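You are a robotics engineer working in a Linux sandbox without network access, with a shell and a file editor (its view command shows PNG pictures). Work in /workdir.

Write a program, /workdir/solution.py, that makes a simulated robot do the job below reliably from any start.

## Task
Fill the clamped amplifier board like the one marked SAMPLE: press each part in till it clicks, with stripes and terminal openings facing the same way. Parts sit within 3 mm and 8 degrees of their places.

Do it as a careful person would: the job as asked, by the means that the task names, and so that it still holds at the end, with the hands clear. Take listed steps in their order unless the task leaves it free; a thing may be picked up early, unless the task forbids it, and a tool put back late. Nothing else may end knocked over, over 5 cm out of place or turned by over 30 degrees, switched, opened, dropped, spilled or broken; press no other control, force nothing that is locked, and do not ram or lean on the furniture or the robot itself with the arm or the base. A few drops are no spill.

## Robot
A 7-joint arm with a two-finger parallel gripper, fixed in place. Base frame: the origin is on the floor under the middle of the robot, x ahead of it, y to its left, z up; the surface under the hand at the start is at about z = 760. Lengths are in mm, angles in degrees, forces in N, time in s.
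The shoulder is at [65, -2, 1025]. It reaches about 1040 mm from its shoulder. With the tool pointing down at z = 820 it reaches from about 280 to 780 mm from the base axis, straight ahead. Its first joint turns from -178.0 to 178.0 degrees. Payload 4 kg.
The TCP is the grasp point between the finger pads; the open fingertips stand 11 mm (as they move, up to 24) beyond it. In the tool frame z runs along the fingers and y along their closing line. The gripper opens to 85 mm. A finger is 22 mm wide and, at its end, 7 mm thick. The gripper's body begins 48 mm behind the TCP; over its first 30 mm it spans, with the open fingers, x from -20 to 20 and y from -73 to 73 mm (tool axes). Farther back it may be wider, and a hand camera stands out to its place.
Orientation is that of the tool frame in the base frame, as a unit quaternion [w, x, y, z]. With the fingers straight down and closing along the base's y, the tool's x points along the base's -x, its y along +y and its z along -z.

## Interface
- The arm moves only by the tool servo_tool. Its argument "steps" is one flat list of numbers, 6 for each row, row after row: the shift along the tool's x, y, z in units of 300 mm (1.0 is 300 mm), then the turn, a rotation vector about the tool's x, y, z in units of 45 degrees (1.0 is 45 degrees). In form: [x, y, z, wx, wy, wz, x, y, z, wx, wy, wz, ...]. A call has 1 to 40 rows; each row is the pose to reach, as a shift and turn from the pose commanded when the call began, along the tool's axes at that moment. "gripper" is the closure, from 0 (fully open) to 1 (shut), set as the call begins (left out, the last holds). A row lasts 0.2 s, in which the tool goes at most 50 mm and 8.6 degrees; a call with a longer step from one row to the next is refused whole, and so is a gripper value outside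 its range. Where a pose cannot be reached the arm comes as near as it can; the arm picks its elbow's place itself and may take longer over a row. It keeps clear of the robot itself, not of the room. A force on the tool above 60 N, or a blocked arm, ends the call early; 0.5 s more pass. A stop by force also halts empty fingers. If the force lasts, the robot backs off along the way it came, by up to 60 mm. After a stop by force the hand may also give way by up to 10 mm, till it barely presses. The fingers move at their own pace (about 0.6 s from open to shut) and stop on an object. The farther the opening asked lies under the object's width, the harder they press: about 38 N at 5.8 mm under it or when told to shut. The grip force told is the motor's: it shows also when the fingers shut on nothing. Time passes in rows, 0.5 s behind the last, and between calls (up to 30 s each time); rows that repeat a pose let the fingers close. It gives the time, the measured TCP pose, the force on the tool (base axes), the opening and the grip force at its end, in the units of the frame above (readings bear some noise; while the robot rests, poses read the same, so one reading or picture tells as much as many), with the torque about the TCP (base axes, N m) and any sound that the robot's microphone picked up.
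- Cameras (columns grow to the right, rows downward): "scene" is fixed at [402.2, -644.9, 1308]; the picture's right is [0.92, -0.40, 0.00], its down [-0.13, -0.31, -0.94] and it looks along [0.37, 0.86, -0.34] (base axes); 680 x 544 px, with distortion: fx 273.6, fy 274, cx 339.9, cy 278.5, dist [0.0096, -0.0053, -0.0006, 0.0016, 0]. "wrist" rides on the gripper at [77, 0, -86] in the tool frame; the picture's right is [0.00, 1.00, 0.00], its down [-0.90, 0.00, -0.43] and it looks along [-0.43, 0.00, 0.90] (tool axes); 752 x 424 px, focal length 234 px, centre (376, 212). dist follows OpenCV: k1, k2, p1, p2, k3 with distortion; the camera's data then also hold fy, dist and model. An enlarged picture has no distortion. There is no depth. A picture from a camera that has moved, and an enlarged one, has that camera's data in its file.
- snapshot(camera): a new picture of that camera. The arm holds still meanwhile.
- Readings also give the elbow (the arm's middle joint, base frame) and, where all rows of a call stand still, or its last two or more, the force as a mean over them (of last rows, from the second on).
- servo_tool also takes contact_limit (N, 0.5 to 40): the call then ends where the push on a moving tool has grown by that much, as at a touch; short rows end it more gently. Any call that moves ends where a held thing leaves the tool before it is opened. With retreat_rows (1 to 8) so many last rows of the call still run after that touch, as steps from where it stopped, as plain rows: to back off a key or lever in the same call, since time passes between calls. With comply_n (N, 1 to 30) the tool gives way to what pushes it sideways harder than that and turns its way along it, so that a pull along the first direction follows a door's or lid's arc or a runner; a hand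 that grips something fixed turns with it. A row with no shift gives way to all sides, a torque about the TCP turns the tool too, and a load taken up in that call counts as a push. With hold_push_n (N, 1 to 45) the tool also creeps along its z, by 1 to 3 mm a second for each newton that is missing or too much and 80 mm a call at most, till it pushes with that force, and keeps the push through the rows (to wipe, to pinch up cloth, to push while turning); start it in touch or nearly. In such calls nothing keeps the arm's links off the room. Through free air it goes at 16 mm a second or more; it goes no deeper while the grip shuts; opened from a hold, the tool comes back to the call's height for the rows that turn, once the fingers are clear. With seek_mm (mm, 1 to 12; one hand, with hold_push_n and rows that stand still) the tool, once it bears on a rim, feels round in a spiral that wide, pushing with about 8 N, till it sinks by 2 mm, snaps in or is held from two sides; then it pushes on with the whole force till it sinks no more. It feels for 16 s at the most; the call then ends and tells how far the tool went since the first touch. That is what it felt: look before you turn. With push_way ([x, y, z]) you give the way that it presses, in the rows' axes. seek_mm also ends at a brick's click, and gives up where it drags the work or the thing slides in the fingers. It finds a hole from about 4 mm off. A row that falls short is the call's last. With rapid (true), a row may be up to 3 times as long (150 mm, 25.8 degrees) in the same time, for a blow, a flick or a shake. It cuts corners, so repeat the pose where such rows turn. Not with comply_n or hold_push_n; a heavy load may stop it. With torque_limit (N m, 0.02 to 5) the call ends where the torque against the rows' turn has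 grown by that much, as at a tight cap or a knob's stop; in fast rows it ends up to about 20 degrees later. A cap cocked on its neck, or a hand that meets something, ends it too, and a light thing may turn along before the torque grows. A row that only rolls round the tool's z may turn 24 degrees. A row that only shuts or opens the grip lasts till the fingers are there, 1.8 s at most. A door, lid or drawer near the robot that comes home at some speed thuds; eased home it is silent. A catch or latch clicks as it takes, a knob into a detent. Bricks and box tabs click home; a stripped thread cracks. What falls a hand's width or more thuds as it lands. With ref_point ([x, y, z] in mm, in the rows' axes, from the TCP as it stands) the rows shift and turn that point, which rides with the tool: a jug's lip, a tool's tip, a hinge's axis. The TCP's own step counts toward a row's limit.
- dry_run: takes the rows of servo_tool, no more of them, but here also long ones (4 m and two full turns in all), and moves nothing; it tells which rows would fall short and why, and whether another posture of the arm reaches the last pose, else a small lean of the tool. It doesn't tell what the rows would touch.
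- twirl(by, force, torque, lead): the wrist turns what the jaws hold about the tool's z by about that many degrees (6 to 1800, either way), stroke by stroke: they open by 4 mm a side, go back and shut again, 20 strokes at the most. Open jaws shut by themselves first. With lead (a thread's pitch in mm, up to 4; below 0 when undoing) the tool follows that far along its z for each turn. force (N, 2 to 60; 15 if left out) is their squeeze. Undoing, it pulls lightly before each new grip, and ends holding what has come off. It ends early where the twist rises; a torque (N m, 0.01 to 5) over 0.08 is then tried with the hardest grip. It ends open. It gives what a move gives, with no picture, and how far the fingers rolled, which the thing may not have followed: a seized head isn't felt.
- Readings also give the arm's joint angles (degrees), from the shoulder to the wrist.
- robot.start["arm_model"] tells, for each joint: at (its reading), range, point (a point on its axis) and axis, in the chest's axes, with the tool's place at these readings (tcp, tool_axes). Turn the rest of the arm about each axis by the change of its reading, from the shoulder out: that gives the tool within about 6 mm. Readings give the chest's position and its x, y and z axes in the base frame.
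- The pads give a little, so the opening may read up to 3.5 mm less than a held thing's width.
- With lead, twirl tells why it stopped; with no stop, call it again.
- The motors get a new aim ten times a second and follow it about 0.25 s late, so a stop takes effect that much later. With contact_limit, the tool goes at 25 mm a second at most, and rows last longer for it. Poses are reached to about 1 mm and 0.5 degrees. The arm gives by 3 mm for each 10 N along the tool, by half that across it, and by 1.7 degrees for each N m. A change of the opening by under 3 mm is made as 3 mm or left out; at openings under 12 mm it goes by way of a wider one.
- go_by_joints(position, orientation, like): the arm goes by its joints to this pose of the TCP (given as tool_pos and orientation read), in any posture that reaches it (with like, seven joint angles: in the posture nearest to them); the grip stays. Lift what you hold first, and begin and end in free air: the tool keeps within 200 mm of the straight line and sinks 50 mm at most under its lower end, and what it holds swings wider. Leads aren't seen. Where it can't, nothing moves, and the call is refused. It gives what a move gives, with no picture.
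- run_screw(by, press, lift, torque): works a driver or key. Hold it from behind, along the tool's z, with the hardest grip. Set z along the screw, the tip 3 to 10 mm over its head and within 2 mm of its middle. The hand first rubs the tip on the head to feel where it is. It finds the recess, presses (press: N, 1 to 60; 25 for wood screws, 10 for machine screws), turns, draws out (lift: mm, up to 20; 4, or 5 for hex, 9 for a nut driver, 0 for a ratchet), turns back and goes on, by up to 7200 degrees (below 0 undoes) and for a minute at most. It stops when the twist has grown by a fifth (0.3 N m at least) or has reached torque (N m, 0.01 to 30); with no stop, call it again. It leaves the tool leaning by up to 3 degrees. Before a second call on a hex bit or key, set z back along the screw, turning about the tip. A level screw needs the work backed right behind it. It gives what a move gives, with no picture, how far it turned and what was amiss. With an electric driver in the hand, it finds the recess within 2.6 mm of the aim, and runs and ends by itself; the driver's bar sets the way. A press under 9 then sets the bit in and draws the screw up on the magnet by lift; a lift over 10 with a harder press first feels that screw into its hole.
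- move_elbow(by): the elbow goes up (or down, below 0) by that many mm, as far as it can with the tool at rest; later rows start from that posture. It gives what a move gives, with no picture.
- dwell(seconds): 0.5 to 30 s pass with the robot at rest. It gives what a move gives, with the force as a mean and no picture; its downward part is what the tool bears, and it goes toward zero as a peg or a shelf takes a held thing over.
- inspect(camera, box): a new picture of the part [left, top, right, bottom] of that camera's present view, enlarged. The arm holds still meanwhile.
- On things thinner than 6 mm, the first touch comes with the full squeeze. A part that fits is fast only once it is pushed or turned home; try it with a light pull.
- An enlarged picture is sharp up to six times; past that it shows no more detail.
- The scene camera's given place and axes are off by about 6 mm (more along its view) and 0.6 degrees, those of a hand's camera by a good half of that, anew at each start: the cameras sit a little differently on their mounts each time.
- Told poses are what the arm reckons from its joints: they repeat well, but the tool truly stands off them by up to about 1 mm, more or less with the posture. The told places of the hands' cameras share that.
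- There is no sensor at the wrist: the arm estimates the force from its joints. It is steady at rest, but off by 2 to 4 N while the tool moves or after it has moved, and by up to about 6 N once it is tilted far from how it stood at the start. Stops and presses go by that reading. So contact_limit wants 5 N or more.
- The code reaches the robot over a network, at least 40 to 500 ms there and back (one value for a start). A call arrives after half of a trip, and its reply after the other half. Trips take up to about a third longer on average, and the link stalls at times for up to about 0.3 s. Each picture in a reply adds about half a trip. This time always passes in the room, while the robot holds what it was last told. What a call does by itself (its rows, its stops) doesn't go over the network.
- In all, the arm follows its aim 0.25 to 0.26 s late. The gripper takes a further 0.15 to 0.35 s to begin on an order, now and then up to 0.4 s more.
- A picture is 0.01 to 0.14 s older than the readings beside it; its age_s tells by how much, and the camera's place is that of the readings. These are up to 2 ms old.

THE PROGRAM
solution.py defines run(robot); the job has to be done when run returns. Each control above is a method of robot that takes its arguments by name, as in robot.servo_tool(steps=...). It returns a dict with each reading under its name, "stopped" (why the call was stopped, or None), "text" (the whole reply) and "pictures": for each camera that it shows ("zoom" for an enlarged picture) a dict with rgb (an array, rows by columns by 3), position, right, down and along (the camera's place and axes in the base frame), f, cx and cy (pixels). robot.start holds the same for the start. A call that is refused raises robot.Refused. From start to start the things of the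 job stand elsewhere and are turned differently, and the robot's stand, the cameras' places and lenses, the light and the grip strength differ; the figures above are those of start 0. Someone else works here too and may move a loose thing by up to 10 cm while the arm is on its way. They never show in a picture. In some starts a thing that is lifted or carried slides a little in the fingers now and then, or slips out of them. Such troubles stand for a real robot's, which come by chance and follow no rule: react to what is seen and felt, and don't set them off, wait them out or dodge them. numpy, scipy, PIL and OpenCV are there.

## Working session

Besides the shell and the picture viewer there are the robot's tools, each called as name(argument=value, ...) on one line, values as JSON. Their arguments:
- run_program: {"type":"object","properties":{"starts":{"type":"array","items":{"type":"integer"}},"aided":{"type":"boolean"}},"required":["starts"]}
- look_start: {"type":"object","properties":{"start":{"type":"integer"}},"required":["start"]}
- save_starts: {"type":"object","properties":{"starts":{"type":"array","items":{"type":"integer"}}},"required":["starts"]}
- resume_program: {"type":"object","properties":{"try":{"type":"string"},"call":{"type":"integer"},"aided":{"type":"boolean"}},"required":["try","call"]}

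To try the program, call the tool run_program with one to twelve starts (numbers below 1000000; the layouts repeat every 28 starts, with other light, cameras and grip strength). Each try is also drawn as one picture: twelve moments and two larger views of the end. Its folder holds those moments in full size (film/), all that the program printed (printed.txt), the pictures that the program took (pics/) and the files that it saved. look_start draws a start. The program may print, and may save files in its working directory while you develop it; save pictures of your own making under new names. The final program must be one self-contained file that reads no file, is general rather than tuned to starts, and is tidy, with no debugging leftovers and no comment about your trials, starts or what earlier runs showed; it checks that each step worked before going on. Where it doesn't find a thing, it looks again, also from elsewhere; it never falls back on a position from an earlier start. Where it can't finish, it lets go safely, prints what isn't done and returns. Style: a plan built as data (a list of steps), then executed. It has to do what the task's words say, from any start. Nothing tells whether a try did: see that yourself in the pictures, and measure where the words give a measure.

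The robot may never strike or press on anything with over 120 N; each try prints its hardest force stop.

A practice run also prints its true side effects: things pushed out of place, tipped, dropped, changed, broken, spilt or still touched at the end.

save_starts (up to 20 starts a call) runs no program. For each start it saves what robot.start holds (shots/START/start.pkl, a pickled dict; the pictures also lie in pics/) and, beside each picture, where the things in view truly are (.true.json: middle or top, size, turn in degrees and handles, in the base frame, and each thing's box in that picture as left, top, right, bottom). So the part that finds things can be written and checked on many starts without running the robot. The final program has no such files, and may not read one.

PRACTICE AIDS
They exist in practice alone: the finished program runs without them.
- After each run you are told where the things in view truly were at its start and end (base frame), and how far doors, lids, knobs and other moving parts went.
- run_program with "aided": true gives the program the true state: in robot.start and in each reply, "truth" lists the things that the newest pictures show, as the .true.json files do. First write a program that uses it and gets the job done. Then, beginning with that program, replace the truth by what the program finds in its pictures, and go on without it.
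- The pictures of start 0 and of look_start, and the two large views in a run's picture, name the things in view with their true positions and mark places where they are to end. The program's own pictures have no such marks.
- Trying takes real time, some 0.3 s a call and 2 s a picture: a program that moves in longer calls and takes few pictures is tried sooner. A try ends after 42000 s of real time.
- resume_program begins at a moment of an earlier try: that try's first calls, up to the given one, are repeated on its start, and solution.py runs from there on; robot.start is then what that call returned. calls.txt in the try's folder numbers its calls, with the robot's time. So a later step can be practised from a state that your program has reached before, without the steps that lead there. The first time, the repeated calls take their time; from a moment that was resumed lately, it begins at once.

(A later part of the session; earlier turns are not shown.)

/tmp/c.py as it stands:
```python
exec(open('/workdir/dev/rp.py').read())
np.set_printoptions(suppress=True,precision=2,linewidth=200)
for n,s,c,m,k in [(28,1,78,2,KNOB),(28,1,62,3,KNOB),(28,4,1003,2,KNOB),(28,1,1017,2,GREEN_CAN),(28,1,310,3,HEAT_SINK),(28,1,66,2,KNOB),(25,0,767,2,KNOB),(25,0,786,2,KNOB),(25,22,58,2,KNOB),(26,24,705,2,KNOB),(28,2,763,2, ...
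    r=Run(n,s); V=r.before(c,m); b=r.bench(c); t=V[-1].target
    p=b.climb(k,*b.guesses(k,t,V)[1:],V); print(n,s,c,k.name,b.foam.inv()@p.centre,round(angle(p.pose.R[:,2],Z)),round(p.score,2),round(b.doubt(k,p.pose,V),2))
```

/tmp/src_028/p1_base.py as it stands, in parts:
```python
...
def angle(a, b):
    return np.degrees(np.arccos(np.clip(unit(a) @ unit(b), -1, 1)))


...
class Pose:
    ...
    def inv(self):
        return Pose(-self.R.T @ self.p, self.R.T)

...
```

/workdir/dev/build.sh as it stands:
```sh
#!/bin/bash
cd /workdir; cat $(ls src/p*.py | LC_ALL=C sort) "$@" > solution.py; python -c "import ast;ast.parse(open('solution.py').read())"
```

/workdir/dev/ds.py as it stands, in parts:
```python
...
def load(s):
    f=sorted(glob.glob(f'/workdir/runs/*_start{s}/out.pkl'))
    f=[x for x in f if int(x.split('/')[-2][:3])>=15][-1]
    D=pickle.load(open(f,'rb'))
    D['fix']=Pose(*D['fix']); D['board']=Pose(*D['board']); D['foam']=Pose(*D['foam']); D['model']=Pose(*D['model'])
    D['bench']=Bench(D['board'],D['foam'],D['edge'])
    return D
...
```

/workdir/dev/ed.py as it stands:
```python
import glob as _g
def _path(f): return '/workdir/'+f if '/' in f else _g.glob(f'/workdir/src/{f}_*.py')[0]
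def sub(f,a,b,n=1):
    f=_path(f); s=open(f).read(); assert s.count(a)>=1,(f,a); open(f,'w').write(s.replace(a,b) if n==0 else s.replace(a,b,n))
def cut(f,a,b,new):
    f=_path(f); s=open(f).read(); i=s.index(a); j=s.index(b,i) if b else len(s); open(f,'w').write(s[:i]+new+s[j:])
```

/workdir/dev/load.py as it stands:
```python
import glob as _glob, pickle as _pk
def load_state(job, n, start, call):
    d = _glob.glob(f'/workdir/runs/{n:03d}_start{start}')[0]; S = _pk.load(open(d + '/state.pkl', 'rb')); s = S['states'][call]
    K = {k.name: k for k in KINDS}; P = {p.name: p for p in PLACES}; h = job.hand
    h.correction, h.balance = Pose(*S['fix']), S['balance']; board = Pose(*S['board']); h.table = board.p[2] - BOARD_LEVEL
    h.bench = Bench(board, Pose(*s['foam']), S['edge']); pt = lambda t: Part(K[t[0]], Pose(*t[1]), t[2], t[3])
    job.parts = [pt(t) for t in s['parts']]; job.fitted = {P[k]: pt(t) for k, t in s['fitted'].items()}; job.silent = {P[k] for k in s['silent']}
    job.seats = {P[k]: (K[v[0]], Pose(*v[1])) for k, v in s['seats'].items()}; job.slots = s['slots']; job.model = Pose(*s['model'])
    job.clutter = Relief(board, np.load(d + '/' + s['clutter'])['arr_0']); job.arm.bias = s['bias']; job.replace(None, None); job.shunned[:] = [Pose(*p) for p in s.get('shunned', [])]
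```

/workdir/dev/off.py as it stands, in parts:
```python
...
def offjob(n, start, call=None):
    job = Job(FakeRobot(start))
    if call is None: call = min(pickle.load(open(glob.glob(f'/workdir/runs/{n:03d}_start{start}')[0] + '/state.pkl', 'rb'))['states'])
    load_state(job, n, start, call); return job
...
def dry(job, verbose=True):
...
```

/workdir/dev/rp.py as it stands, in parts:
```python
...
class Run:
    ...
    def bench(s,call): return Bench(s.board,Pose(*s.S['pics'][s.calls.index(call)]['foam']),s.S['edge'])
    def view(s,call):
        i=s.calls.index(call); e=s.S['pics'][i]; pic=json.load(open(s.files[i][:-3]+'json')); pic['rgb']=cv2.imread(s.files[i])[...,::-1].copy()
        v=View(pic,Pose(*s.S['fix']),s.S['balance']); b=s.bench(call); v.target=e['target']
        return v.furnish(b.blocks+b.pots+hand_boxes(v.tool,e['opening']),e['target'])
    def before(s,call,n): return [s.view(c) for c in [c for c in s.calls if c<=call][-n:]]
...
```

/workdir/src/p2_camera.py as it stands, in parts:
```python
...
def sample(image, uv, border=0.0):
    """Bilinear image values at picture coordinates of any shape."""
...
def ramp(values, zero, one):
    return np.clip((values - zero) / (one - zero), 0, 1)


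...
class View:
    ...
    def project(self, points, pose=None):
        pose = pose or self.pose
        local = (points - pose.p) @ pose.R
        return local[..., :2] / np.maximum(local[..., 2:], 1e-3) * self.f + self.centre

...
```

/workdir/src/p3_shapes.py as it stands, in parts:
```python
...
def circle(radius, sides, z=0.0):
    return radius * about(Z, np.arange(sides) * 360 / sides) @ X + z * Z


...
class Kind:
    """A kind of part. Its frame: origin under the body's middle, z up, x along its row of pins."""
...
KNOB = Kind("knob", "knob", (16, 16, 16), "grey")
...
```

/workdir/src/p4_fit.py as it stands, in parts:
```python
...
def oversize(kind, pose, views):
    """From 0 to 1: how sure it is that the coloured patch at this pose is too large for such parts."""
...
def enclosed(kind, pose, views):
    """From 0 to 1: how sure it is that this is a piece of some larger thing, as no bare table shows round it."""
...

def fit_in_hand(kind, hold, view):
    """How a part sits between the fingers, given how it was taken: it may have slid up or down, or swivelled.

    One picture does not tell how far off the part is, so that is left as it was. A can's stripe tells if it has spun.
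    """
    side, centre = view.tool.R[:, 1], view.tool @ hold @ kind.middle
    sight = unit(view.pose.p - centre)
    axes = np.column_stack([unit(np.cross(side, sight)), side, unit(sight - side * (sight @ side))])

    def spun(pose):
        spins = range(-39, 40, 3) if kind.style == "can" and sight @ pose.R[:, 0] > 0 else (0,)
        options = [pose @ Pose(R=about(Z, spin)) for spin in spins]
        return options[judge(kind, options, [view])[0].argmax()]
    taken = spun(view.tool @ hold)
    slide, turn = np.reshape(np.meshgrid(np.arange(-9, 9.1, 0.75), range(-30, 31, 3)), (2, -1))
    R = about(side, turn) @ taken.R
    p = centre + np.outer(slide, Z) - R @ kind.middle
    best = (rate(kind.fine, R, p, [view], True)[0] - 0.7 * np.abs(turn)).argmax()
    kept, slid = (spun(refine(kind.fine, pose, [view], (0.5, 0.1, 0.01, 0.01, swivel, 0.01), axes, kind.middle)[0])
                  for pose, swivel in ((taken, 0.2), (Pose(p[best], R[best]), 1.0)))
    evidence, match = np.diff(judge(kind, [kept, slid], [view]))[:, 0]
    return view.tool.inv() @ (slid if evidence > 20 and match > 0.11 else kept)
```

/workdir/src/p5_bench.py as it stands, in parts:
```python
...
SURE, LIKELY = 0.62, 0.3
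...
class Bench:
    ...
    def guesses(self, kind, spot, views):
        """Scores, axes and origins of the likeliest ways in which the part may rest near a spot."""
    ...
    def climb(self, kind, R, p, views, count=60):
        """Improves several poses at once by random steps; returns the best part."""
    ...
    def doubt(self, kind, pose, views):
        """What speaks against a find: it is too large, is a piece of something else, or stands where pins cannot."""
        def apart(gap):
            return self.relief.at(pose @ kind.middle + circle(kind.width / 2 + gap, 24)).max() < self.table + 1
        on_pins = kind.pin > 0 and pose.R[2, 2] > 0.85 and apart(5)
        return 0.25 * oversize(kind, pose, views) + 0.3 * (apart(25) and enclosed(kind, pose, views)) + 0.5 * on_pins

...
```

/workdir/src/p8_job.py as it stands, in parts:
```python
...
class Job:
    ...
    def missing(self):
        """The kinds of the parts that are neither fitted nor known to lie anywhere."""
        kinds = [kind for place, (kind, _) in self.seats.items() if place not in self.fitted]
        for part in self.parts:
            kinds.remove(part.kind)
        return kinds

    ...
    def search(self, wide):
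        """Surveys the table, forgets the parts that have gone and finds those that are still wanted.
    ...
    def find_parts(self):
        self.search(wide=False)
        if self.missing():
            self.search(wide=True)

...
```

```bash
cd /workdir && python - <<'E'
import pickle,collections,glob,json
names=collections.Counter()
for f in glob.glob('shots/*/pics/*.true.json')+glob.glob('runs/02[5-8]*/**/*.true.json',recursive=True):
    for t in json.load(open(f))['things']: names[t['name']]+=1
print(names)
for f in glob.glob('runs/02[5-8]*/state.pkl'):
    S=pickle.load(open(f,'rb'))
    for h in S.get('hands') or []:
        for t in h[3] or []:
            if 'knob' in t['name']: print(f,h[0],h[1],{a:b for a,b in t.items() if a!='box'})
E
cat runs/028_start7/printed.txt | head -20; grep -h -A7 "PLAN insert knob" runs/028_start[27]/log.txt | cut -c1-150
```

```text
Counter({'yellow film capacitor': 112, 'grey terminal block': 112, 'orange relay': 112, 'copper choke': 112, 'slim green capacitor': 112, 'slim purple capacitor': 112, 'large black capacitor': 58, 'blue plug fuse': 56, 'heat sink': 56, 'red plug fuse': 54})
fit HS1: the heat sink has slipped in the fingers
fit C7: there is no room to take the film capacitor
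fit C8: there is no room to take the film capacitor
fit C8: the arm was stopped on its way: it fell short
fit C8: the arm was stopped on its way: stopped in row 18: the held thing left the tool; the commanded pose is now the measured one
all parts have clicked in
END fitted 19 real s 4057 {'serv': 2972, 'snap': 1, 'insp': 239, 'move': 41} troubles 6 MB 684 cpu 345
[80 204s] PLAN insert knob lean 0 w 16.0 open 24.0 merit 0.83
[83 216s] TROUBLE the knob is no longer where it was J [32. 48.  1. 75. -1. 58. -5.]
[92 233s] study NOT FOUND knob at [23.8 14.4  6. ] tilt 0 score 0.96 
[122 287s] found 19 missing [] low []
[122 287s] == VOL
[124 300s] foam [270.9 -12.1  -7.6] 0.4 slots 17
[128 308s] study knob at [ 72.3 -40.1   5.8] tilt 0 score 0.94 moved 3.1 106
[128 308s] PLAN insert knob lean 0 w 16.0 open 24.0 merit 0.86
[130 320s]   hover match 1.03 shift [ 0.2 -0.   0. ] J [ 13.  46. -21.  82.  18.  55.  85.]
[131 325s]   lower left -0.3  Fz 0.5 
[132 327s]   took 15.6 F [0.3, 0.4, 0.6]
[135 333s]   in hand match shift [-0.1  0.1 -0.1] turn -0.0 
[137 340s]   lower left 2.2 touch Fz 1.7 
[138 350s]   seek [-0.1, 0.0, -4.4] None 2: it sank and bears again, or is held from two sides;  Fz 0.7
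[139 351s]   INSERTED knob 0 off [-0.3  0.4 -2.5]
--
[763 2179s] PLAN insert knob lean 1 w 16.0 open 22.0 merit 0.73
[766 2193s]   hover match 0.97 shift [0.2 0.1 0. ] J [ 65.  41.  28.  98. 156. -48. -73.]
[767 2198s]   lower left -0.6  Fz 0.2 
[768 2199s]   took 16.0 F [-1.0, 1.7, 0.4]
[771 2203s]   in hand match shift [ 0.1 -0.   0.1] turn 0.0 
[773 2210s]   lower left 1.9 touch Fz 2.1 
[774 2221s]   seek [-0.4, 0.3, -7.4] snap 2: it sank and bears again, or is held from two sides;  Fz 1.8
[775 2223s]   INSERTED knob 14 off [-0.8 -0.  -5.6]
--
[70 154s] PLAN insert knob lean 0 w 16.0 open 24.0 merit 0.86
[72 164s]   hover match 0.95 shift [ 0.  -0.1  0. ] J [ 15.  61. -30.  54.  28.  72.  80.]
[73 168s]   lower left -0.4  Fz -0.2 
[74 169s]   took 15.6 F [0.6, -0.9, 0.3]
[77 174s]   in hand match shift [ 0.3 -0.   0.2] turn -0.0 
[79 180s]   lower left 1.8 touch Fz 2.2 
[80 190s]   seek [0.2, -0.3, -7.2] snap 2: it sank and bears again, or is held from two sides;  Fz 3.1
[81 191s]   INSERTED knob 1 off [ 0.2 -0.1 -5.8]
--
[643 1704s] PLAN insert knob lean 15 w 16.0 open 24.0 merit 0.69
[646 1716s]   hover match 0.88 shift [0.  0.1 0. ] J [ 29.  62.  15.  49. -20.  56.  21.]
[647 1720s]   lower left 0.0  Fz 0.5 
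[648 1722s]   took 15.6 F [-0.2, -0.5, 0.4]
[651 1728s]   in hand match shift [-0.1 -0.1 -0.1] turn 0.0 
[653 1734s]   lower left 2.5 touch Fz 2.0 
[654 1742s]   seek [-0.5, 0.1, -7.3] None 2: it sank and bears again, or is held from two sides;  Fz 4.0
[655 1743s]   INSERTED knob 12 off [-0.1  0.3 -5. ]
```

```bash
cd /workdir && cat > /tmp/c3.py <<'E'
exec(open('/workdir/dev/rp.py').read())
np.set_printoptions(suppress=True,precision=2,linewidth=200)
K=[Kind("knob","knob",(16,16,h),"grey") for h in (13,14,15,16)]
for n,s,c,m in [(28,1,78,2),(28,1,66,2),(25,0,767,2),(25,0,786,2),(25,22,58,2),(26,24,705,2),(28,2,763,2),(26,19,64,2),(28,4,1003,2)]:
    r=Run(n,s); V=r.before(c,m); b=r.bench(c); t=V[-1].target
    print(n,s,c,[(round(p.score,2),round((b.foam.inv()@p.centre)[2],1),round(angle(p.pose.R[:,2],Z))) for k in K for p in [b.climb(k,*b.guesses(k,t,V)[1:],V)]],flush=True)
E
timeout 560 python /tmp/c3.py | sed 's/np.float64//g'; grep -n "SHAFT\|KNOB" src/*.py
```

```text
28 1 78 [((0.51), (-7.5), 0), ((0.54), (-7.0), 0), ((0.53), (-6.5), 0), ((0.55), (-6.0), 0)]
28 1 66 [((0.89), (6.5), 0), ((0.89), (7.0), 0), ((0.82), (7.5), 0), ((0.76), (7.9), 0)]
25 0 767 [((0.69), (-6.1), 90), ((0.66), (-6.0), 90), ((0.7), (-6.1), 90), ((0.74), (-6.1), 90)]
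25 0 786 [((0.71), (7.9), 90), ((0.7), (8.0), 90), ((0.64), (8.0), 90), ((0.58), (7.8), 90)]
25 22 58 [((0.77), (-6.1), 90), ((0.71), (-6.2), 90), ((0.65), (-6.1), 90), ((0.62), (-6.1), 90)]
26 24 705 [((0.83), (-7.5), 0), ((0.94), (-6.9), 0), ((1.0), (-6.5), 0), ((0.97), (-6.1), 0)]
28 2 763 [((0.84), (-7.4), 0), ((0.92), (-7.0), 0), ((0.92), (-6.6), 0), ((0.81), (-6.0), 0)]
26 19 64 [((0.97), (6.5), 0), ((0.94), (5.8), 2), ((0.94), (5.5), 2), ((0.87), (5.1), 1)]
28 4 1003 [((0.44), (-6.0), 90), ((0.35), (-6.0), 90), ((0.42), (-6.0), 90), ((0.45), (-6.1), 90)]
src/p3_shapes.py:274:KNOB = Kind("knob", "knob", (16, 16, 16), "grey")
src/p3_shapes.py:275:KINDS = [RED_FUSE, BLUE_FUSE, FILM, RELAY, GREEN_CAN, PURPLE_CAN, CHOKE, BIG_CAN, HEAT_SINK, TERMINAL, KNOB]
src/p3_shapes.py:282:        self.name, self.at, self.kinds = name, Pose([x, y, KNOB_SEAT if KNOB in kinds else 0]), kinds
src/p3_shapes.py:285:KNOB_SEAT = 10.5
src/p3_shapes.py:293:          Place("J2", 22, -40, TERMINAL), Place("VOL", 56, -40, KNOB), Place("BASS", 88, -40, KNOB)]
src/p3_shapes.py:294:HOLES = np.array([place.at.p + tip * [1, 1, 0] for place in PLACES if KNOB not in place.kinds
src/p8_job.py:7:SHAFT = 10.0
src/p8_job.py:169:        entry, play = (PIN, 2.5) if self.kind.pin else (SHAFT, 5)
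src/p8_job.py:445:        if self.arm.clicks <= clicks and self.arm.touched and height < (part.kind.pin or SHAFT) - 0.3:
```

```bash
cd /workdir && python - <<'E'
exec(open('/workdir/dev/ed.py').read())
sub('p3','"knob", (16, 16, 16)','"knob", (16, 16, 14)')
sub('p3','KNOB_SEAT = 10.5','KNOB_SEAT = 13.0')
sub('p8','SHAFT = 10.0','SHAFT = 7.5')
sub('p8','''        self.search(wide=False)
        if self.missing():''','''        self.search(wide=False)
        if self.missing() or any(part.score < SURE for part in self.parts):''')
sub('p4','''def fit_in_hand(''','''def sleeved(kind, pose, views):
    """From 0 to 1: how sure it is that a standing knob is really a capacitor, whose bright top has a dark rim."""
    if kind is not KNOB or pose.R[2, 2] < 0.9:
        return 0.0
    tones = [sample(view.tone, view.project(pose @ circle(6, 32, kind.height))).mean(-1) for view in views]
    return ramp(np.median([np.ptp(np.percentile(tone, (15, 85))) for tone in tones]), 0.5, 0.9)


def fit_in_hand(''')
sub('p5','''        return 0.25 * oversize(kind, pose, views) + 0.3 * (apart(25) and enclosed(kind, pose, views)) + 0.5 * on_pins''','''        return (0.25 * oversize(kind, pose, views) + 0.3 * sleeved(kind, pose, views)
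                + 0.3 * (apart(25) and enclosed(kind, pose, views)) + 0.5 * on_pins)''')
sub('p5','''"""What speaks against a find: it is too large, is a piece of something else, or stands where pins cannot."""''','''"""What speaks against a find: it looks like something else, is a piece of it, or stands where pins cannot."""''')
E
cat >> /tmp/c.py <<'E'
    print('   ',[np.percentile(sample(v.tone, v.project(p.pose @ circle(r, 32, k.height))).mean(-1),(15,50,85)) for v in V for r in (2,6)])
E
timeout 560 python /tmp/c.py
```

```text
28 1 78 knob [-53.87 135.79  -6.98] 0 0.24 0.3
    [array([5.23, 5.33, 5.46]), array([4.54, 4.94, 5.13]), array([5.52, 5.63, 5.68]), array([4.  , 4.66, 5.68])]
28 1 62 knob [236.09 203.2   -4.44] 74 -0.16 0.28
    [array([4.61, 4.62, 4.63]), array([4.5 , 4.62, 4.85]), array([4.75, 4.76, 4.77]), array([4.55, 4.72, 4.89]), array([4.81, 4.98, 5.01]), array([4.69, 4.86, 4.98])]
28 4 1003 knob [237.01 191.14  -6.01] 90 0.35 0.3
    [array([4.53, 4.54, 4.56]), array([4.36, 4.54, 4.59]), array([4.41, 4.52, 4.56]), array([4.16, 4.51, 4.55])]
28 1 1017 green capacitor [-85.42 134.79  -3.98] 0 0.13 0.5
    [array([5.05, 5.17, 5.31]), array([4.3 , 4.58, 4.92]), array([5.32, 5.46, 5.65]), array([4.38, 4.51, 4.63])]
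28 1 310 heat sink [330.06 147.51  -2.97] 90 0.49 0.0
    [array([4.17, 4.19, 4.21]), array([4.18, 4.2 , 4.21]), array([4.19, 4.2 , 4.22]), array([4.19, 4.2 , 4.21]), array([4.7 , 4.77, 4.87]), array([4.61, 4.78, 5.04])]
28 1 66 knob [-76.93 -68.66   7.  ] 0 0.89 0.0
    [array([5.06, 5.06, 5.07]), array([5.04, 5.06, 5.07]), array([5.21, 5.22, 5.23]), array([5.2 , 5.22, 5.24])]
25 0 767 knob [ -46.11 -105.51   -6.02] 90 0.66 0.0
    [array([5.01, 5.05, 5.08]), array([5.01, 5.03, 5.08]), array([4.4 , 4.44, 4.47]), array([4.33, 4.56, 4.86])]
25 0 786 knob [-11.23   1.76   7.99] 90 0.7 0.0
    [array([4.8 , 4.89, 4.93]), array([4.81, 4.85, 4.89]), array([4.91, 4.92, 4.94]), array([4.72, 4.85, 4.92])]
25 22 58 knob [133.67  58.98  -6.17] 90 0.71 0.0
    [array([5.  , 5.04, 5.07]), array([4.96, 5.04, 5.11]), array([4.86, 4.87, 4.9 ]), array([4.84, 4.87, 5.07])]
26 24 705 knob [-49.51  99.12  -6.92] 0 0.94 0.0
    [array([5.17, 5.18, 5.19]), array([5.16, 5.18, 5.2 ]), array([5.34, 5.41, 5.42]), array([5.12, 5.4 , 5.42])]
28 2 763 knob [-128.36  -69.54   -7.  ] 0 0.92 0.0
    [array([4.98, 4.98, 4.99]), array([4.97, 4.98, 5.  ]), array([5.18, 5.19, 5.19]), array([5.17, 5.18, 5.2 ])]
26 19 64 knob [-115.2    17.6     5.79] 2 0.94 0.0
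    [array([5.21, 5.22, 5.22]), array([5.2 , 5.22, 5.22]), array([5.04, 5.19, 5.26]), array([5.04, 5.28, 5.31])]
```

```bash
cd /workdir
cat > /tmp/d.py <<'E'
exec(open('/workdir/dev/off.py').read())
for n,s in [(28,27)]:
    job=offjob(n,s); print(n,s,dry(job))
E
timeout 570 python /tmp/d.py 2>&1 | cut -c1-170; dev/build.sh dev/trace.py; python -c "import solution"
```

```text
0 VOL knob [-94.  41.   4.] tilt 1: insert(0,0.82) 4s
0 HS1 heat sink [195.   8.  -3.] tilt 90:! insert(55,-0.01) 13s
0 BASS knob [ -82. -119.   -7.] tilt 0: insert(0,0.80) 4s
0 C5 purple capacitor [-207. -109.   -7.] tilt 90: lay(0,0.99) stand(64,0.38) insert(0,0.87) 6s
0 L1 choke [ 119. -121.   -5.] tilt 90: lay(0,0.99) stand(64,0.46) insert(0,0.84) 8s
0 J1 terminal block [-133. -144.   -8.] tilt 90: lay(0,0.90) stand(64,0.23) insert(0,0.80) 5s
0 C1 large capacitor [199.  72.  -2.] tilt 90: lay(15,0.49) stand(64,0.55) insert(0,0.93) 6s
0 L2 choke [ 198. -109.   -5.] tilt 90: lay(0,0.84) stand(64,0.47) insert(0,0.84) 6s
0 C6 purple capacitor [140. -38.  -7.] tilt 90: stand(64,0.24) insert(0,0.87) 3s
0 C3 green capacitor [110. 100.  -8.] tilt 90: lay(15,0.23) stand(64,0.37) insert(0,0.87) 9s
0 C4 green capacitor [129.  14.  -8.] tilt 90:! lay(0,0.02) lay(0,0.99) stand(64,0.40) insert(0,0.87) 17s
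0 K1 relay [-155.  -71.   -1.] tilt 1: insert(1,0.59) 0s
0 C7 film capacitor [ 27. -95.  -6.] tilt 64: lay(2,0.40) stand(64,0.23) insert(0,0.80) 4s
0 K2 relay [-134.   45.   -6.] tilt 90: lay(0,0.15) stand(64,0.35) insert(0,0.81) 5s
0 J2 terminal block [-136.    6.   -8.] tilt 90: lay(0,0.49) stand(64,0.23) insert(0,0.80) 5s
0 F2 blue fuse [   7. -142.  -12.] tilt 90: lay(0,0.73) stand(64,-0.02) insert(0,0.73) 5s
0 F1 red fuse [155.  71. -11.] tilt 90: lay(15,0.25) stand(64,-0.02) insert(0,0.73) 5s
0 C8 film capacitor [46. 60.  7.] tilt 0: insert*(0,0.91) 1s
0 C2 large capacitor [-43. -24.  17.] tilt 0: insert*(0,0.89) 1s
28 27 []
```

run_program(starts=[8,9,11,12,13,14], aided=true)

```text
start 8: the program ran to its end; ended at 3036 s after 1175 calls; force stops 0; side effects: none; picture: runs/029_start8/film.png
truly, at the start (base frame, mm): blue plug fuse middle [395.0, 236.0, 763.0], turned 42.0 degrees; yellow film capacitor middle [461.0, 188.0, 765.0], turned -93.0 degrees; yellow film capacitor middle [510.0, 413.0, 765.0], turned 134.0 degrees; grey terminal block middle [415.0, 312.0, 766.0], turned -42.0 degrees; grey terminal block middle [433.0, 207.0, 766.0], turned -80.0 degrees; orange relay middle [585.0, 367.0, 780.0], turned -135.0 degrees; orange relay middle [688.0, 193.0, 768.0], turned 91.0 degrees; copper choke middle [512.0, 144.0, 769.0], turned 148.0 degrees; copper choke middle [686.0, 292.0, 769.0], turned -21.0 degrees; slim green capacitor middle [604.0, 117.0, 766.0], turned 16.0 degrees; slim green capacitor middle [322.0, 364.0, 766.0], turned 27.0 degrees; slim purple capacitor middle [712.0, 148.0, 766.0], turned -150.0 degrees; slim purple capacitor middle [629.0, 63.0, 766.0], turned -128.0 degrees; heat sink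 middle [682.0, 99.0, 771.0], turned -8.0 degrees; large black capacitor middle [485.0, 392.0, 772.0], turned -132.0 degrees; large black capacitor middle [379.0, 275.0, 772.0], turned -131.0 degrees
truly, at the end (base frame, mm): red plug fuse middle [320.0, 536.0, 786.0], turned -45.0 degrees; blue plug fuse middle [339.0, 516.0, 786.0], turned -45.0 degrees; yellow film capacitor middle [427.0, 429.0, 788.0], turned -45.0 degrees; yellow film capacitor middle [445.0, 410.0, 788.0], turned -45.0 degrees; grey terminal block middle [367.0, 428.0, 788.0], turned -45.0 degrees; grey terminal block middle [291.0, 504.0, 788.0], turned -45.0 degrees; orange relay middle [342.0, 453.0, 788.0], turned 135.0 degrees; orange relay middle [316.0, 479.0, 788.0], turned -45.0 degrees; copper choke middle [450.0, 465.0, 789.0], turned -45.0 degrees; copper choke middle [472.0, 443.0, 789.0], turned 135.0 degrees; slim green capacitor middle [409.0, 446.0, 790.0], turned -43.0 degrees; slim green capacitor middle [359.0, 497.0, 790.0], turned -44.0 degrees; slim purple capacitor middle [392.0, 463.0, 790.0], turned -42.0 degrees; slim purple capacitor middle [375.0, 480.0, 790.0], turned -42.0 degrees; heat sink middle [416.0, 499.0, 795.0], turned 135.0 degrees; large black capacitor middle [382.0, 533.0, 798.0], turned -45.0 degrees
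fit C8: there is no room to take the film capacitor
fit C8: there is no room to take the film capacitor
all parts have clicked in
END fitted 19 real s 3824 {'serv': 2572, 'snap': 1, 'insp': 306, 'move': 66, 'go_b': 3} troubles 2 MB 666 cpu 332

start 9: the program ran to its end; ended at 3029 s after 1201 calls; force stops 0; side effects: none; picture: runs/029_start9/film.png
truly, at the start (base frame, mm): red plug fuse middle [397.0, 275.0, 763.0], turned -24.0 degrees; blue plug fuse middle [537.0, 441.0, 763.0], turned -90.0 degrees; yellow film capacitor middle [717.0, 215.0, 765.0], turned 39.0 degrees; yellow film capacitor middle [580.0, 401.0, 765.0], turned 114.0 degrees; grey terminal block middle [706.0, 256.0, 766.0], turned -143.0 degrees; grey terminal block middle [592.0, 111.0, 766.0], turned -148.0 degrees; orange relay middle [479.0, 209.0, 768.0], turned 115.0 degrees; orange relay middle [478.0, 508.0, 768.0], turned -92.0 degrees; copper choke middle [680.0, 295.0, 769.0], turned 55.0 degrees; copper choke middle [411.0, 376.0, 769.0], turned -10.0 degrees; slim green capacitor middle [651.0, 121.0, 766.0], turned -154.0 degrees; slim green capacitor middle [362.0, 305.0, 766.0], turned 5.0 degrees; slim purple capacitor middle [447.0, 423.0, 766.0], turned 5.0 degrees; slim purple capacitor middle [506.0, 231.0, 782.0], turned -135.0 degrees; heat sink middle [636.0, 215.0, 771.0], turned -137.0 degrees; large black capacitor middle [514.0, 491.0, 772.0], turned 48.0 degrees
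truly, at the end (base frame, mm): red plug fuse middle [284.0, 571.0, 786.0], turned -45.0 degrees; blue plug fuse middle [304.0, 552.0, 786.0], turned -45.0 degrees; grey terminal block middle [255.0, 540.0, 788.0], turned -45.0 degrees; orange relay middle [306.0, 489.0, 788.0], turned -45.0 degrees; orange relay middle [281.0, 514.0, 788.0], turned -45.0 degrees; slim green capacitor middle [323.0, 533.0, 790.0], turned -45.0 degrees; slim purple capacitor middle [340.0, 516.0, 790.0], turned -44.0 degrees; heat sink middle [381.0, 534.0, 795.0], turned 135.0 degrees; large black capacitor middle [318.0, 597.0, 798.0], turned -45.0 degrees; large black capacitor middle [346.0, 569.0, 798.0], turned -44.0 degrees; ribbed silver knob middle [378.0, 417.0, 802.0], turned -134.0 degrees; ribbed silver knob middle [355.0, 439.0, 802.0], turned 31.0 degrees; sample amplifier board middle [117.0, 692.0, 789.0], turned -47.0 degrees; blue memory stick middle [377.0, 644.0, 764.0], turned 25.0 degrees; steel dish middle [268.0, 778.0, 778.0], turned -45.0 degrees; insulating tape middle [445.0, 615.0, 769.0], turned -45.0 degrees
fit K2: the pins of the relay do not find the slot
fit C6: the purple capacitor does not sit still in the fingers
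all parts have clicked in
END fitted 19 real s 3523 {'serv': 2575, 'snap': 2, 'insp': 265, 'move': 61} troubles 2 MB 680 cpu 375

start 11: the program ran to its end; ended at 5258 s after 2468 calls; force stops 1, the hardest at 60 N; side effects: none; picture: runs/029_start11/film.png
truly, at the start (base frame, mm): red plug fuse middle [704.0, 222.0, 763.0], turned 16.0 degrees; blue plug fuse middle [609.0, 122.0, 763.0], turned -34.0 degrees; yellow film capacitor middle [736.0, 187.0, 765.0], turned 13.0 degrees; yellow film capacitor middle [579.0, 96.0, 765.0], turned 66.0 degrees; grey terminal block middle [415.0, 248.0, 766.0], turned -3.0 degrees; grey terminal block middle [344.0, 328.0, 766.0], turned 62.0 degrees; orange relay middle [593.0, 381.0, 768.0], turned 139.0 degrees; orange relay middle [734.0, 247.0, 768.0], turned 49.0 degrees; copper choke middle [691.0, 167.0, 769.0], turned -168.0 degrees; copper choke middle [448.0, 213.0, 769.0], turned 125.0 degrees; slim green capacitor middle [527.0, 106.0, 766.0], turned -126.0 degrees; slim green capacitor middle [636.0, 76.0, 766.0], turned 140.0 degrees; slim purple capacitor middle [496.0, 166.0, 766.0], turned 124.0 degrees; slim purple capacitor middle [373.0, 294.0, 766.0], turned -155.0 degrees; heat sink middle [659.0, 263.0, 785.0], turned -45.0 degrees; large black capacitor middle [557.0, 464.0, 772.0], turned -3.0 degrees
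truly, at the end (base frame, mm): red plug fuse middle [319.0, 536.0, 786.0], turned -45.0 degrees; blue plug fuse middle [339.0, 516.0, 786.0], turned -45.0 degrees; yellow film capacitor middle [427.0, 429.0, 788.0], turned -45.0 degrees; yellow film capacitor middle [445.0, 410.0, 788.0], turned -45.0 degrees; grey terminal block middle [290.0, 504.0, 788.0], turned -45.0 degrees; grey terminal block middle [367.0, 428.0, 788.0], turned -46.0 degrees; orange relay middle [341.0, 453.0, 788.0], turned 135.0 degrees; orange relay middle [316.0, 479.0, 788.0], turned 135.0 degrees; copper choke middle [450.0, 465.0, 789.0], turned 135.0 degrees; copper choke middle [472.0, 443.0, 789.0], turned 134.0 degrees; slim green capacitor middle [358.0, 497.0, 790.0], turned -48.0 degrees; slim green capacitor middle [571.0, 269.0, 780.0], turned 165.0 degrees; slim purple capacitor middle [392.0, 463.0, 790.0], turned -48.0 degrees; slim purple capacitor middle [375.0, 480.0, 790.0], turned -47.0 degrees; heat sink middle [416.0, 499.0, 795.0], turned -45.0 degrees; large black capacitor middle [561.0, 329.0, 786.0], turned -11.0 degrees
fit C4: no green capacitor is to be found
fit C4: no green capacitor is to be found
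fit C2: the pins of the large capacitor do not find the slot
fit C2: the pins of the large capacitor do not find the slot
fit BASS: the knob sits badly in the fingers
fit BASS: the knob sits badly in the fingers
fit K2: the relay does not sit still in the fingers
fit BASS: the knob sits badly in the fingers
fit BASS: the knob is not between the fingers
fit C2: the pins of the large capacitor do not find the slot
fit C2: the pins of the large capacitor do not find the slot
fit C4: no green capacitor is to be found
fit C4: no green capacitor is to be found
END fitted 16 real s 6583 {'serv': 4529, 'snap': 1, 'insp': 499, 'move': 59, 'go_b': 9} troubles 14 MB 787 cpu 948

start 12: the program ran to its end; ended at 4249 s after 1900 calls; force stops 0; side effects: pcb choke on the floor; picture: runs/029_start12/film.png
truly, at the start (base frame, mm): red plug fuse middle [431.0, 282.0, 763.0], turned -90.0 degrees; blue plug fuse middle [458.0, 359.0, 763.0], turned -70.0 degrees; yellow film capacitor middle [664.0, 406.0, 765.0], turned 141.0 degrees; yellow film capacitor middle [717.0, 161.0, 765.0], turned -152.0 degrees; grey terminal block middle [576.0, 153.0, 766.0], turned -137.0 degrees; grey terminal block middle [741.0, 255.0, 766.0], turned 22.0 degrees; orange relay middle [491.0, 272.0, 768.0], turned -75.0 degrees; orange relay middle [357.0, 388.0, 768.0], turned -72.0 degrees; copper choke middle [629.0, 114.0, 769.0], turned 166.0 degrees; copper choke middle [536.0, 213.0, 769.0], turned -61.0 degrees; slim green capacitor middle [522.0, 418.0, 766.0], turned -74.0 degrees; slim green capacitor middle [548.0, 464.0, 766.0], turned -140.0 degrees; slim purple capacitor middle [537.0, 509.0, 766.0], turned -69.0 degrees; slim purple capacitor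 middle [474.0, 235.0, 766.0], turned 11.0 degrees; heat sink middle [694.0, 299.0, 785.0], turned -45.0 degrees; large black capacitor middle [401.0, 315.0, 772.0], turned -91.0 degrees
truly, at the end (base frame, mm): red plug fuse middle [355.0, 571.0, 786.0], turned -44.0 degrees; blue plug fuse middle [633.0, 279.0, 782.0], turned -43.0 degrees; yellow film capacitor middle [481.0, 446.0, 788.0], turned -45.0 degrees; yellow film capacitor middle [462.0, 464.0, 788.0], turned -44.0 degrees; grey terminal block middle [326.0, 540.0, 788.0], turned -45.0 degrees; grey terminal block middle [402.0, 463.0, 788.0], turned -45.0 degrees; orange relay middle [377.0, 489.0, 788.0], turned -45.0 degrees; orange relay middle [351.0, 514.0, 788.0], turned -45.0 degrees; copper choke middle [508.0, 478.0, 789.0], turned -47.0 degrees; slim green capacitor middle [445.0, 482.0, 790.0], turned -45.0 degrees; slim green capacitor middle [394.0, 533.0, 790.0], turned -44.0 degrees; slim purple capacitor middle [428.0, 499.0, 790.0], turned -45.0 degrees; slim purple capacitor middle [411.0, 516.0, 790.0], turned -46.0 degrees; heat sink middle [452.0, 534.0, 795.0], turned 135.0 degrees; large black capacitor middle [389.0, 597.0, 798.0], turned -45.0 degrees; large black capacitor middle [417.0, 569.0, 798.0], turned -46.0 degrees
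fit BASS: the knob is no longer where it was
fit L1: there is no room to take the choke
fit L1: the arm was stopped on its way: stopped in row 26: the held thing left the tool; the commanded pose is now the measured one
fit J1: there is no room to take the terminal block
fit K1: there is no room to take the relay
fit K1: there is no room to take the relay
fit C3: there is no room to take the green capacitor
fit C4: there is no room to take the green capacitor
fit C4: the arm was stopped on its way: stopped in row 16: the held thing left the tool; the commanded pose is now the measured one
fit F2: there is no room to take the blue fuse
fit F2: the arm was stopped on its way: stopped in row 6: the held thing left the tool; the commanded pose is now the measured one
fit F2: the arm was stopped on its way: stopped in row 39: the held thing left the tool; the commanded pose is now the measured one
fit F2: there is no room to take the blue fuse
END fitted 17 real s 5406 {'serv': 3392, 'snap': 6, 'insp': 427, 'move': 35} troubles 14 MB 736 cpu 955

start 13: the program ran to its end; ended at 83 s after 41 calls; force stops 0; side effects: none; picture: runs/029_start13/film.png
truly, at the start (base frame, mm): red plug fuse middle [520.0, 356.0, 763.0], turned -131.0 degrees; blue plug fuse middle [458.0, 229.0, 763.0], turned -96.0 degrees; yellow film capacitor middle [537.0, 361.0, 765.0], turned 131.0 degrees; yellow film capacitor middle [482.0, 315.0, 765.0], turned -70.0 degrees; grey terminal block middle [572.0, 82.0, 766.0], turned -77.0 degrees; grey terminal block middle [479.0, 190.0, 766.0], turned 172.0 degrees; orange relay middle [433.0, 291.0, 773.0], turned 140.0 degrees; orange relay middle [634.0, 79.0, 768.0], turned -67.0 degrees; copper choke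 middle [403.0, 266.0, 769.0], turned -80.0 degrees; copper choke middle [653.0, 33.0, 769.0], turned -36.0 degrees; slim green capacitor middle [499.0, 150.0, 766.0], turned 151.0 degrees; slim green capacitor middle [700.0, 93.0, 766.0], turned 137.0 degrees; slim purple capacitor middle [563.0, 381.0, 766.0], turned 142.0 degrees; slim purple capacitor middle [750.0, 108.0, 766.0], turned 25.0 degrees; heat sink middle [591.0, 241.0, 786.0], turned 44.0 degrees; large black capacitor middle [604.0, 380.0, 776.0], turned 45.0 degrees
truly, at the end (base frame, mm): red plug fuse middle [520.0, 356.0, 763.0], turned -131.0 degrees; blue plug fuse middle [458.0, 229.0, 763.0], turned -96.0 degrees; yellow film capacitor middle [537.0, 361.0, 765.0], turned 131.0 degrees; yellow film capacitor middle [482.0, 315.0, 765.0], turned -70.0 degrees; grey terminal block middle [572.0, 82.0, 766.0], turned -77.0 degrees; grey terminal block middle [479.0, 190.0, 766.0], turned 172.0 degrees; orange relay middle [433.0, 291.0, 773.0], turned 140.0 degrees; orange relay middle [634.0, 79.0, 768.0], turned -67.0 degrees; copper choke middle [403.0, 266.0, 769.0], turned -80.0 degrees; copper choke middle [653.0, 33.0, 769.0], turned -36.0 degrees; slim green capacitor middle [499.0, 150.0, 766.0], turned 151.0 degrees; slim green capacitor middle [700.0, 93.0, 766.0], turned 137.0 degrees; slim purple capacitor middle [563.0, 381.0, 766.0], turned 142.0 degrees; slim purple capacitor middle [750.0, 108.0, 766.0], turned 25.0 degrees; heat sink middle [591.0, 241.0, 786.0], turned 44.0 degrees; large black capacitor middle [604.0, 380.0, 776.0], turned 45.0 degrees
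read the sample: the sample cannot be made out
read the sample: the sample cannot be made out
not done, still empty: C1, C2, HS1, L1, L2, F1, F2, C3, C5, C6, C4, C7, C8, J1, K1, K2, J2, VOL, BASS
END fitted 0 real s 92 {'serv': 66, 'snap': 2, 'insp': 17} troubles 2 MB 228 cpu 7

start 14: the program ran to its end; ended at 4481 s after 1852 calls; force stops 0; side effects: pcb purple on the floor; picture: runs/029_start14/film.png
truly, at the start (base frame, mm): red plug fuse middle [436.0, 415.0, 763.0], turned -35.0 degrees; blue plug fuse middle [346.0, 426.0, 769.0], turned -65.0 degrees; yellow film capacitor middle [656.0, 390.0, 765.0], turned -29.0 degrees; yellow film capacitor middle [604.0, 145.0, 765.0], turned -51.0 degrees; grey terminal block middle [508.0, 199.0, 766.0], turned 5.0 degrees; grey terminal block middle [546.0, 155.0, 766.0], turned -28.0 degrees; orange relay middle [427.0, 308.0, 768.0], turned 68.0 degrees; orange relay middle [554.0, 204.0, 768.0], turned 111.0 degrees; copper choke middle [717.0, 225.0, 769.0], turned 17.0 degrees; copper choke middle [591.0, 478.0, 769.0], turned 55.0 degrees; slim green capacitor middle [482.0, 239.0, 766.0], turned -39.0 degrees; slim green capacitor middle [407.0, 356.0, 766.0], turned -84.0 degrees; slim purple capacitor middle [492.0, 332.0, 782.0], turned 130.0 degrees; slim purple capacitor middle [731.0, 298.0, 766.0], turned -46.0 degrees; heat sink middle [692.0, 357.0, 772.0], turned 131.0 degrees; large black capacitor middle [489.0, 468.0, 772.0], turned -137.0 degrees
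truly, at the end (base frame, mm): blue plug fuse middle [346.0, 426.0, 769.0], turned -65.0 degrees; yellow film capacitor middle [445.0, 481.0, 788.0], turned -45.0 degrees; yellow film capacitor middle [427.0, 499.0, 788.0], turned 136.0 degrees; grey terminal block middle [367.0, 499.0, 788.0], turned -45.0 degrees; orange relay middle [316.0, 550.0, 788.0], turned 134.0 degrees; orange relay middle [341.0, 524.0, 788.0], turned -45.0 degrees; copper choke middle [450.0, 536.0, 789.0], turned 135.0 degrees; copper choke middle [472.0, 514.0, 789.0], turned -45.0 degrees; slim green capacitor middle [358.0, 568.0, 790.0], turned -45.0 degrees; slim green capacitor middle [409.0, 517.0, 790.0], turned -44.0 degrees; slim purple capacitor middle [376.0, 551.0, 790.0], turned -45.0 degrees; heat sink middle [416.0, 569.0, 795.0], turned -45.0 degrees; large black capacitor middle [382.0, 604.0, 798.0], turned -45.0 degrees; large black capacitor middle [353.0, 632.0, 798.0], turned -45.0 degrees; ribbed silver knob middle [391.0, 475.0, 802.0], turned 136.0 degrees; ribbed silver knob middle [413.0, 452.0, 802.0], turned -90.0 degrees
fit L1: the choke is no longer where it was
fit F2: there is no room to take the blue fuse
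fit F2: there is no room to take the blue fuse
fit C6: the purple capacitor does not sit still in the fingers
fit C6: no purple capacitor is to be found
fit F2: there is no room to take the blue fuse or to drag it out
fit F2: there is no room to take the blue fuse or to drag it out
fit C6: no purple capacitor is to be found
fit C6: no purple capacitor is to be found
fit F2: there is no room to take the blue fuse or to drag it out
fit F2: there is no room to take the blue fuse or to drag it out
fit C6: no purple capacitor is to be found
END fitted 17 real s 5946 {'serv': 3407, 'snap': 6, 'insp': 568, 'move': 49} troubles 14 MB 669 cpu 820
```

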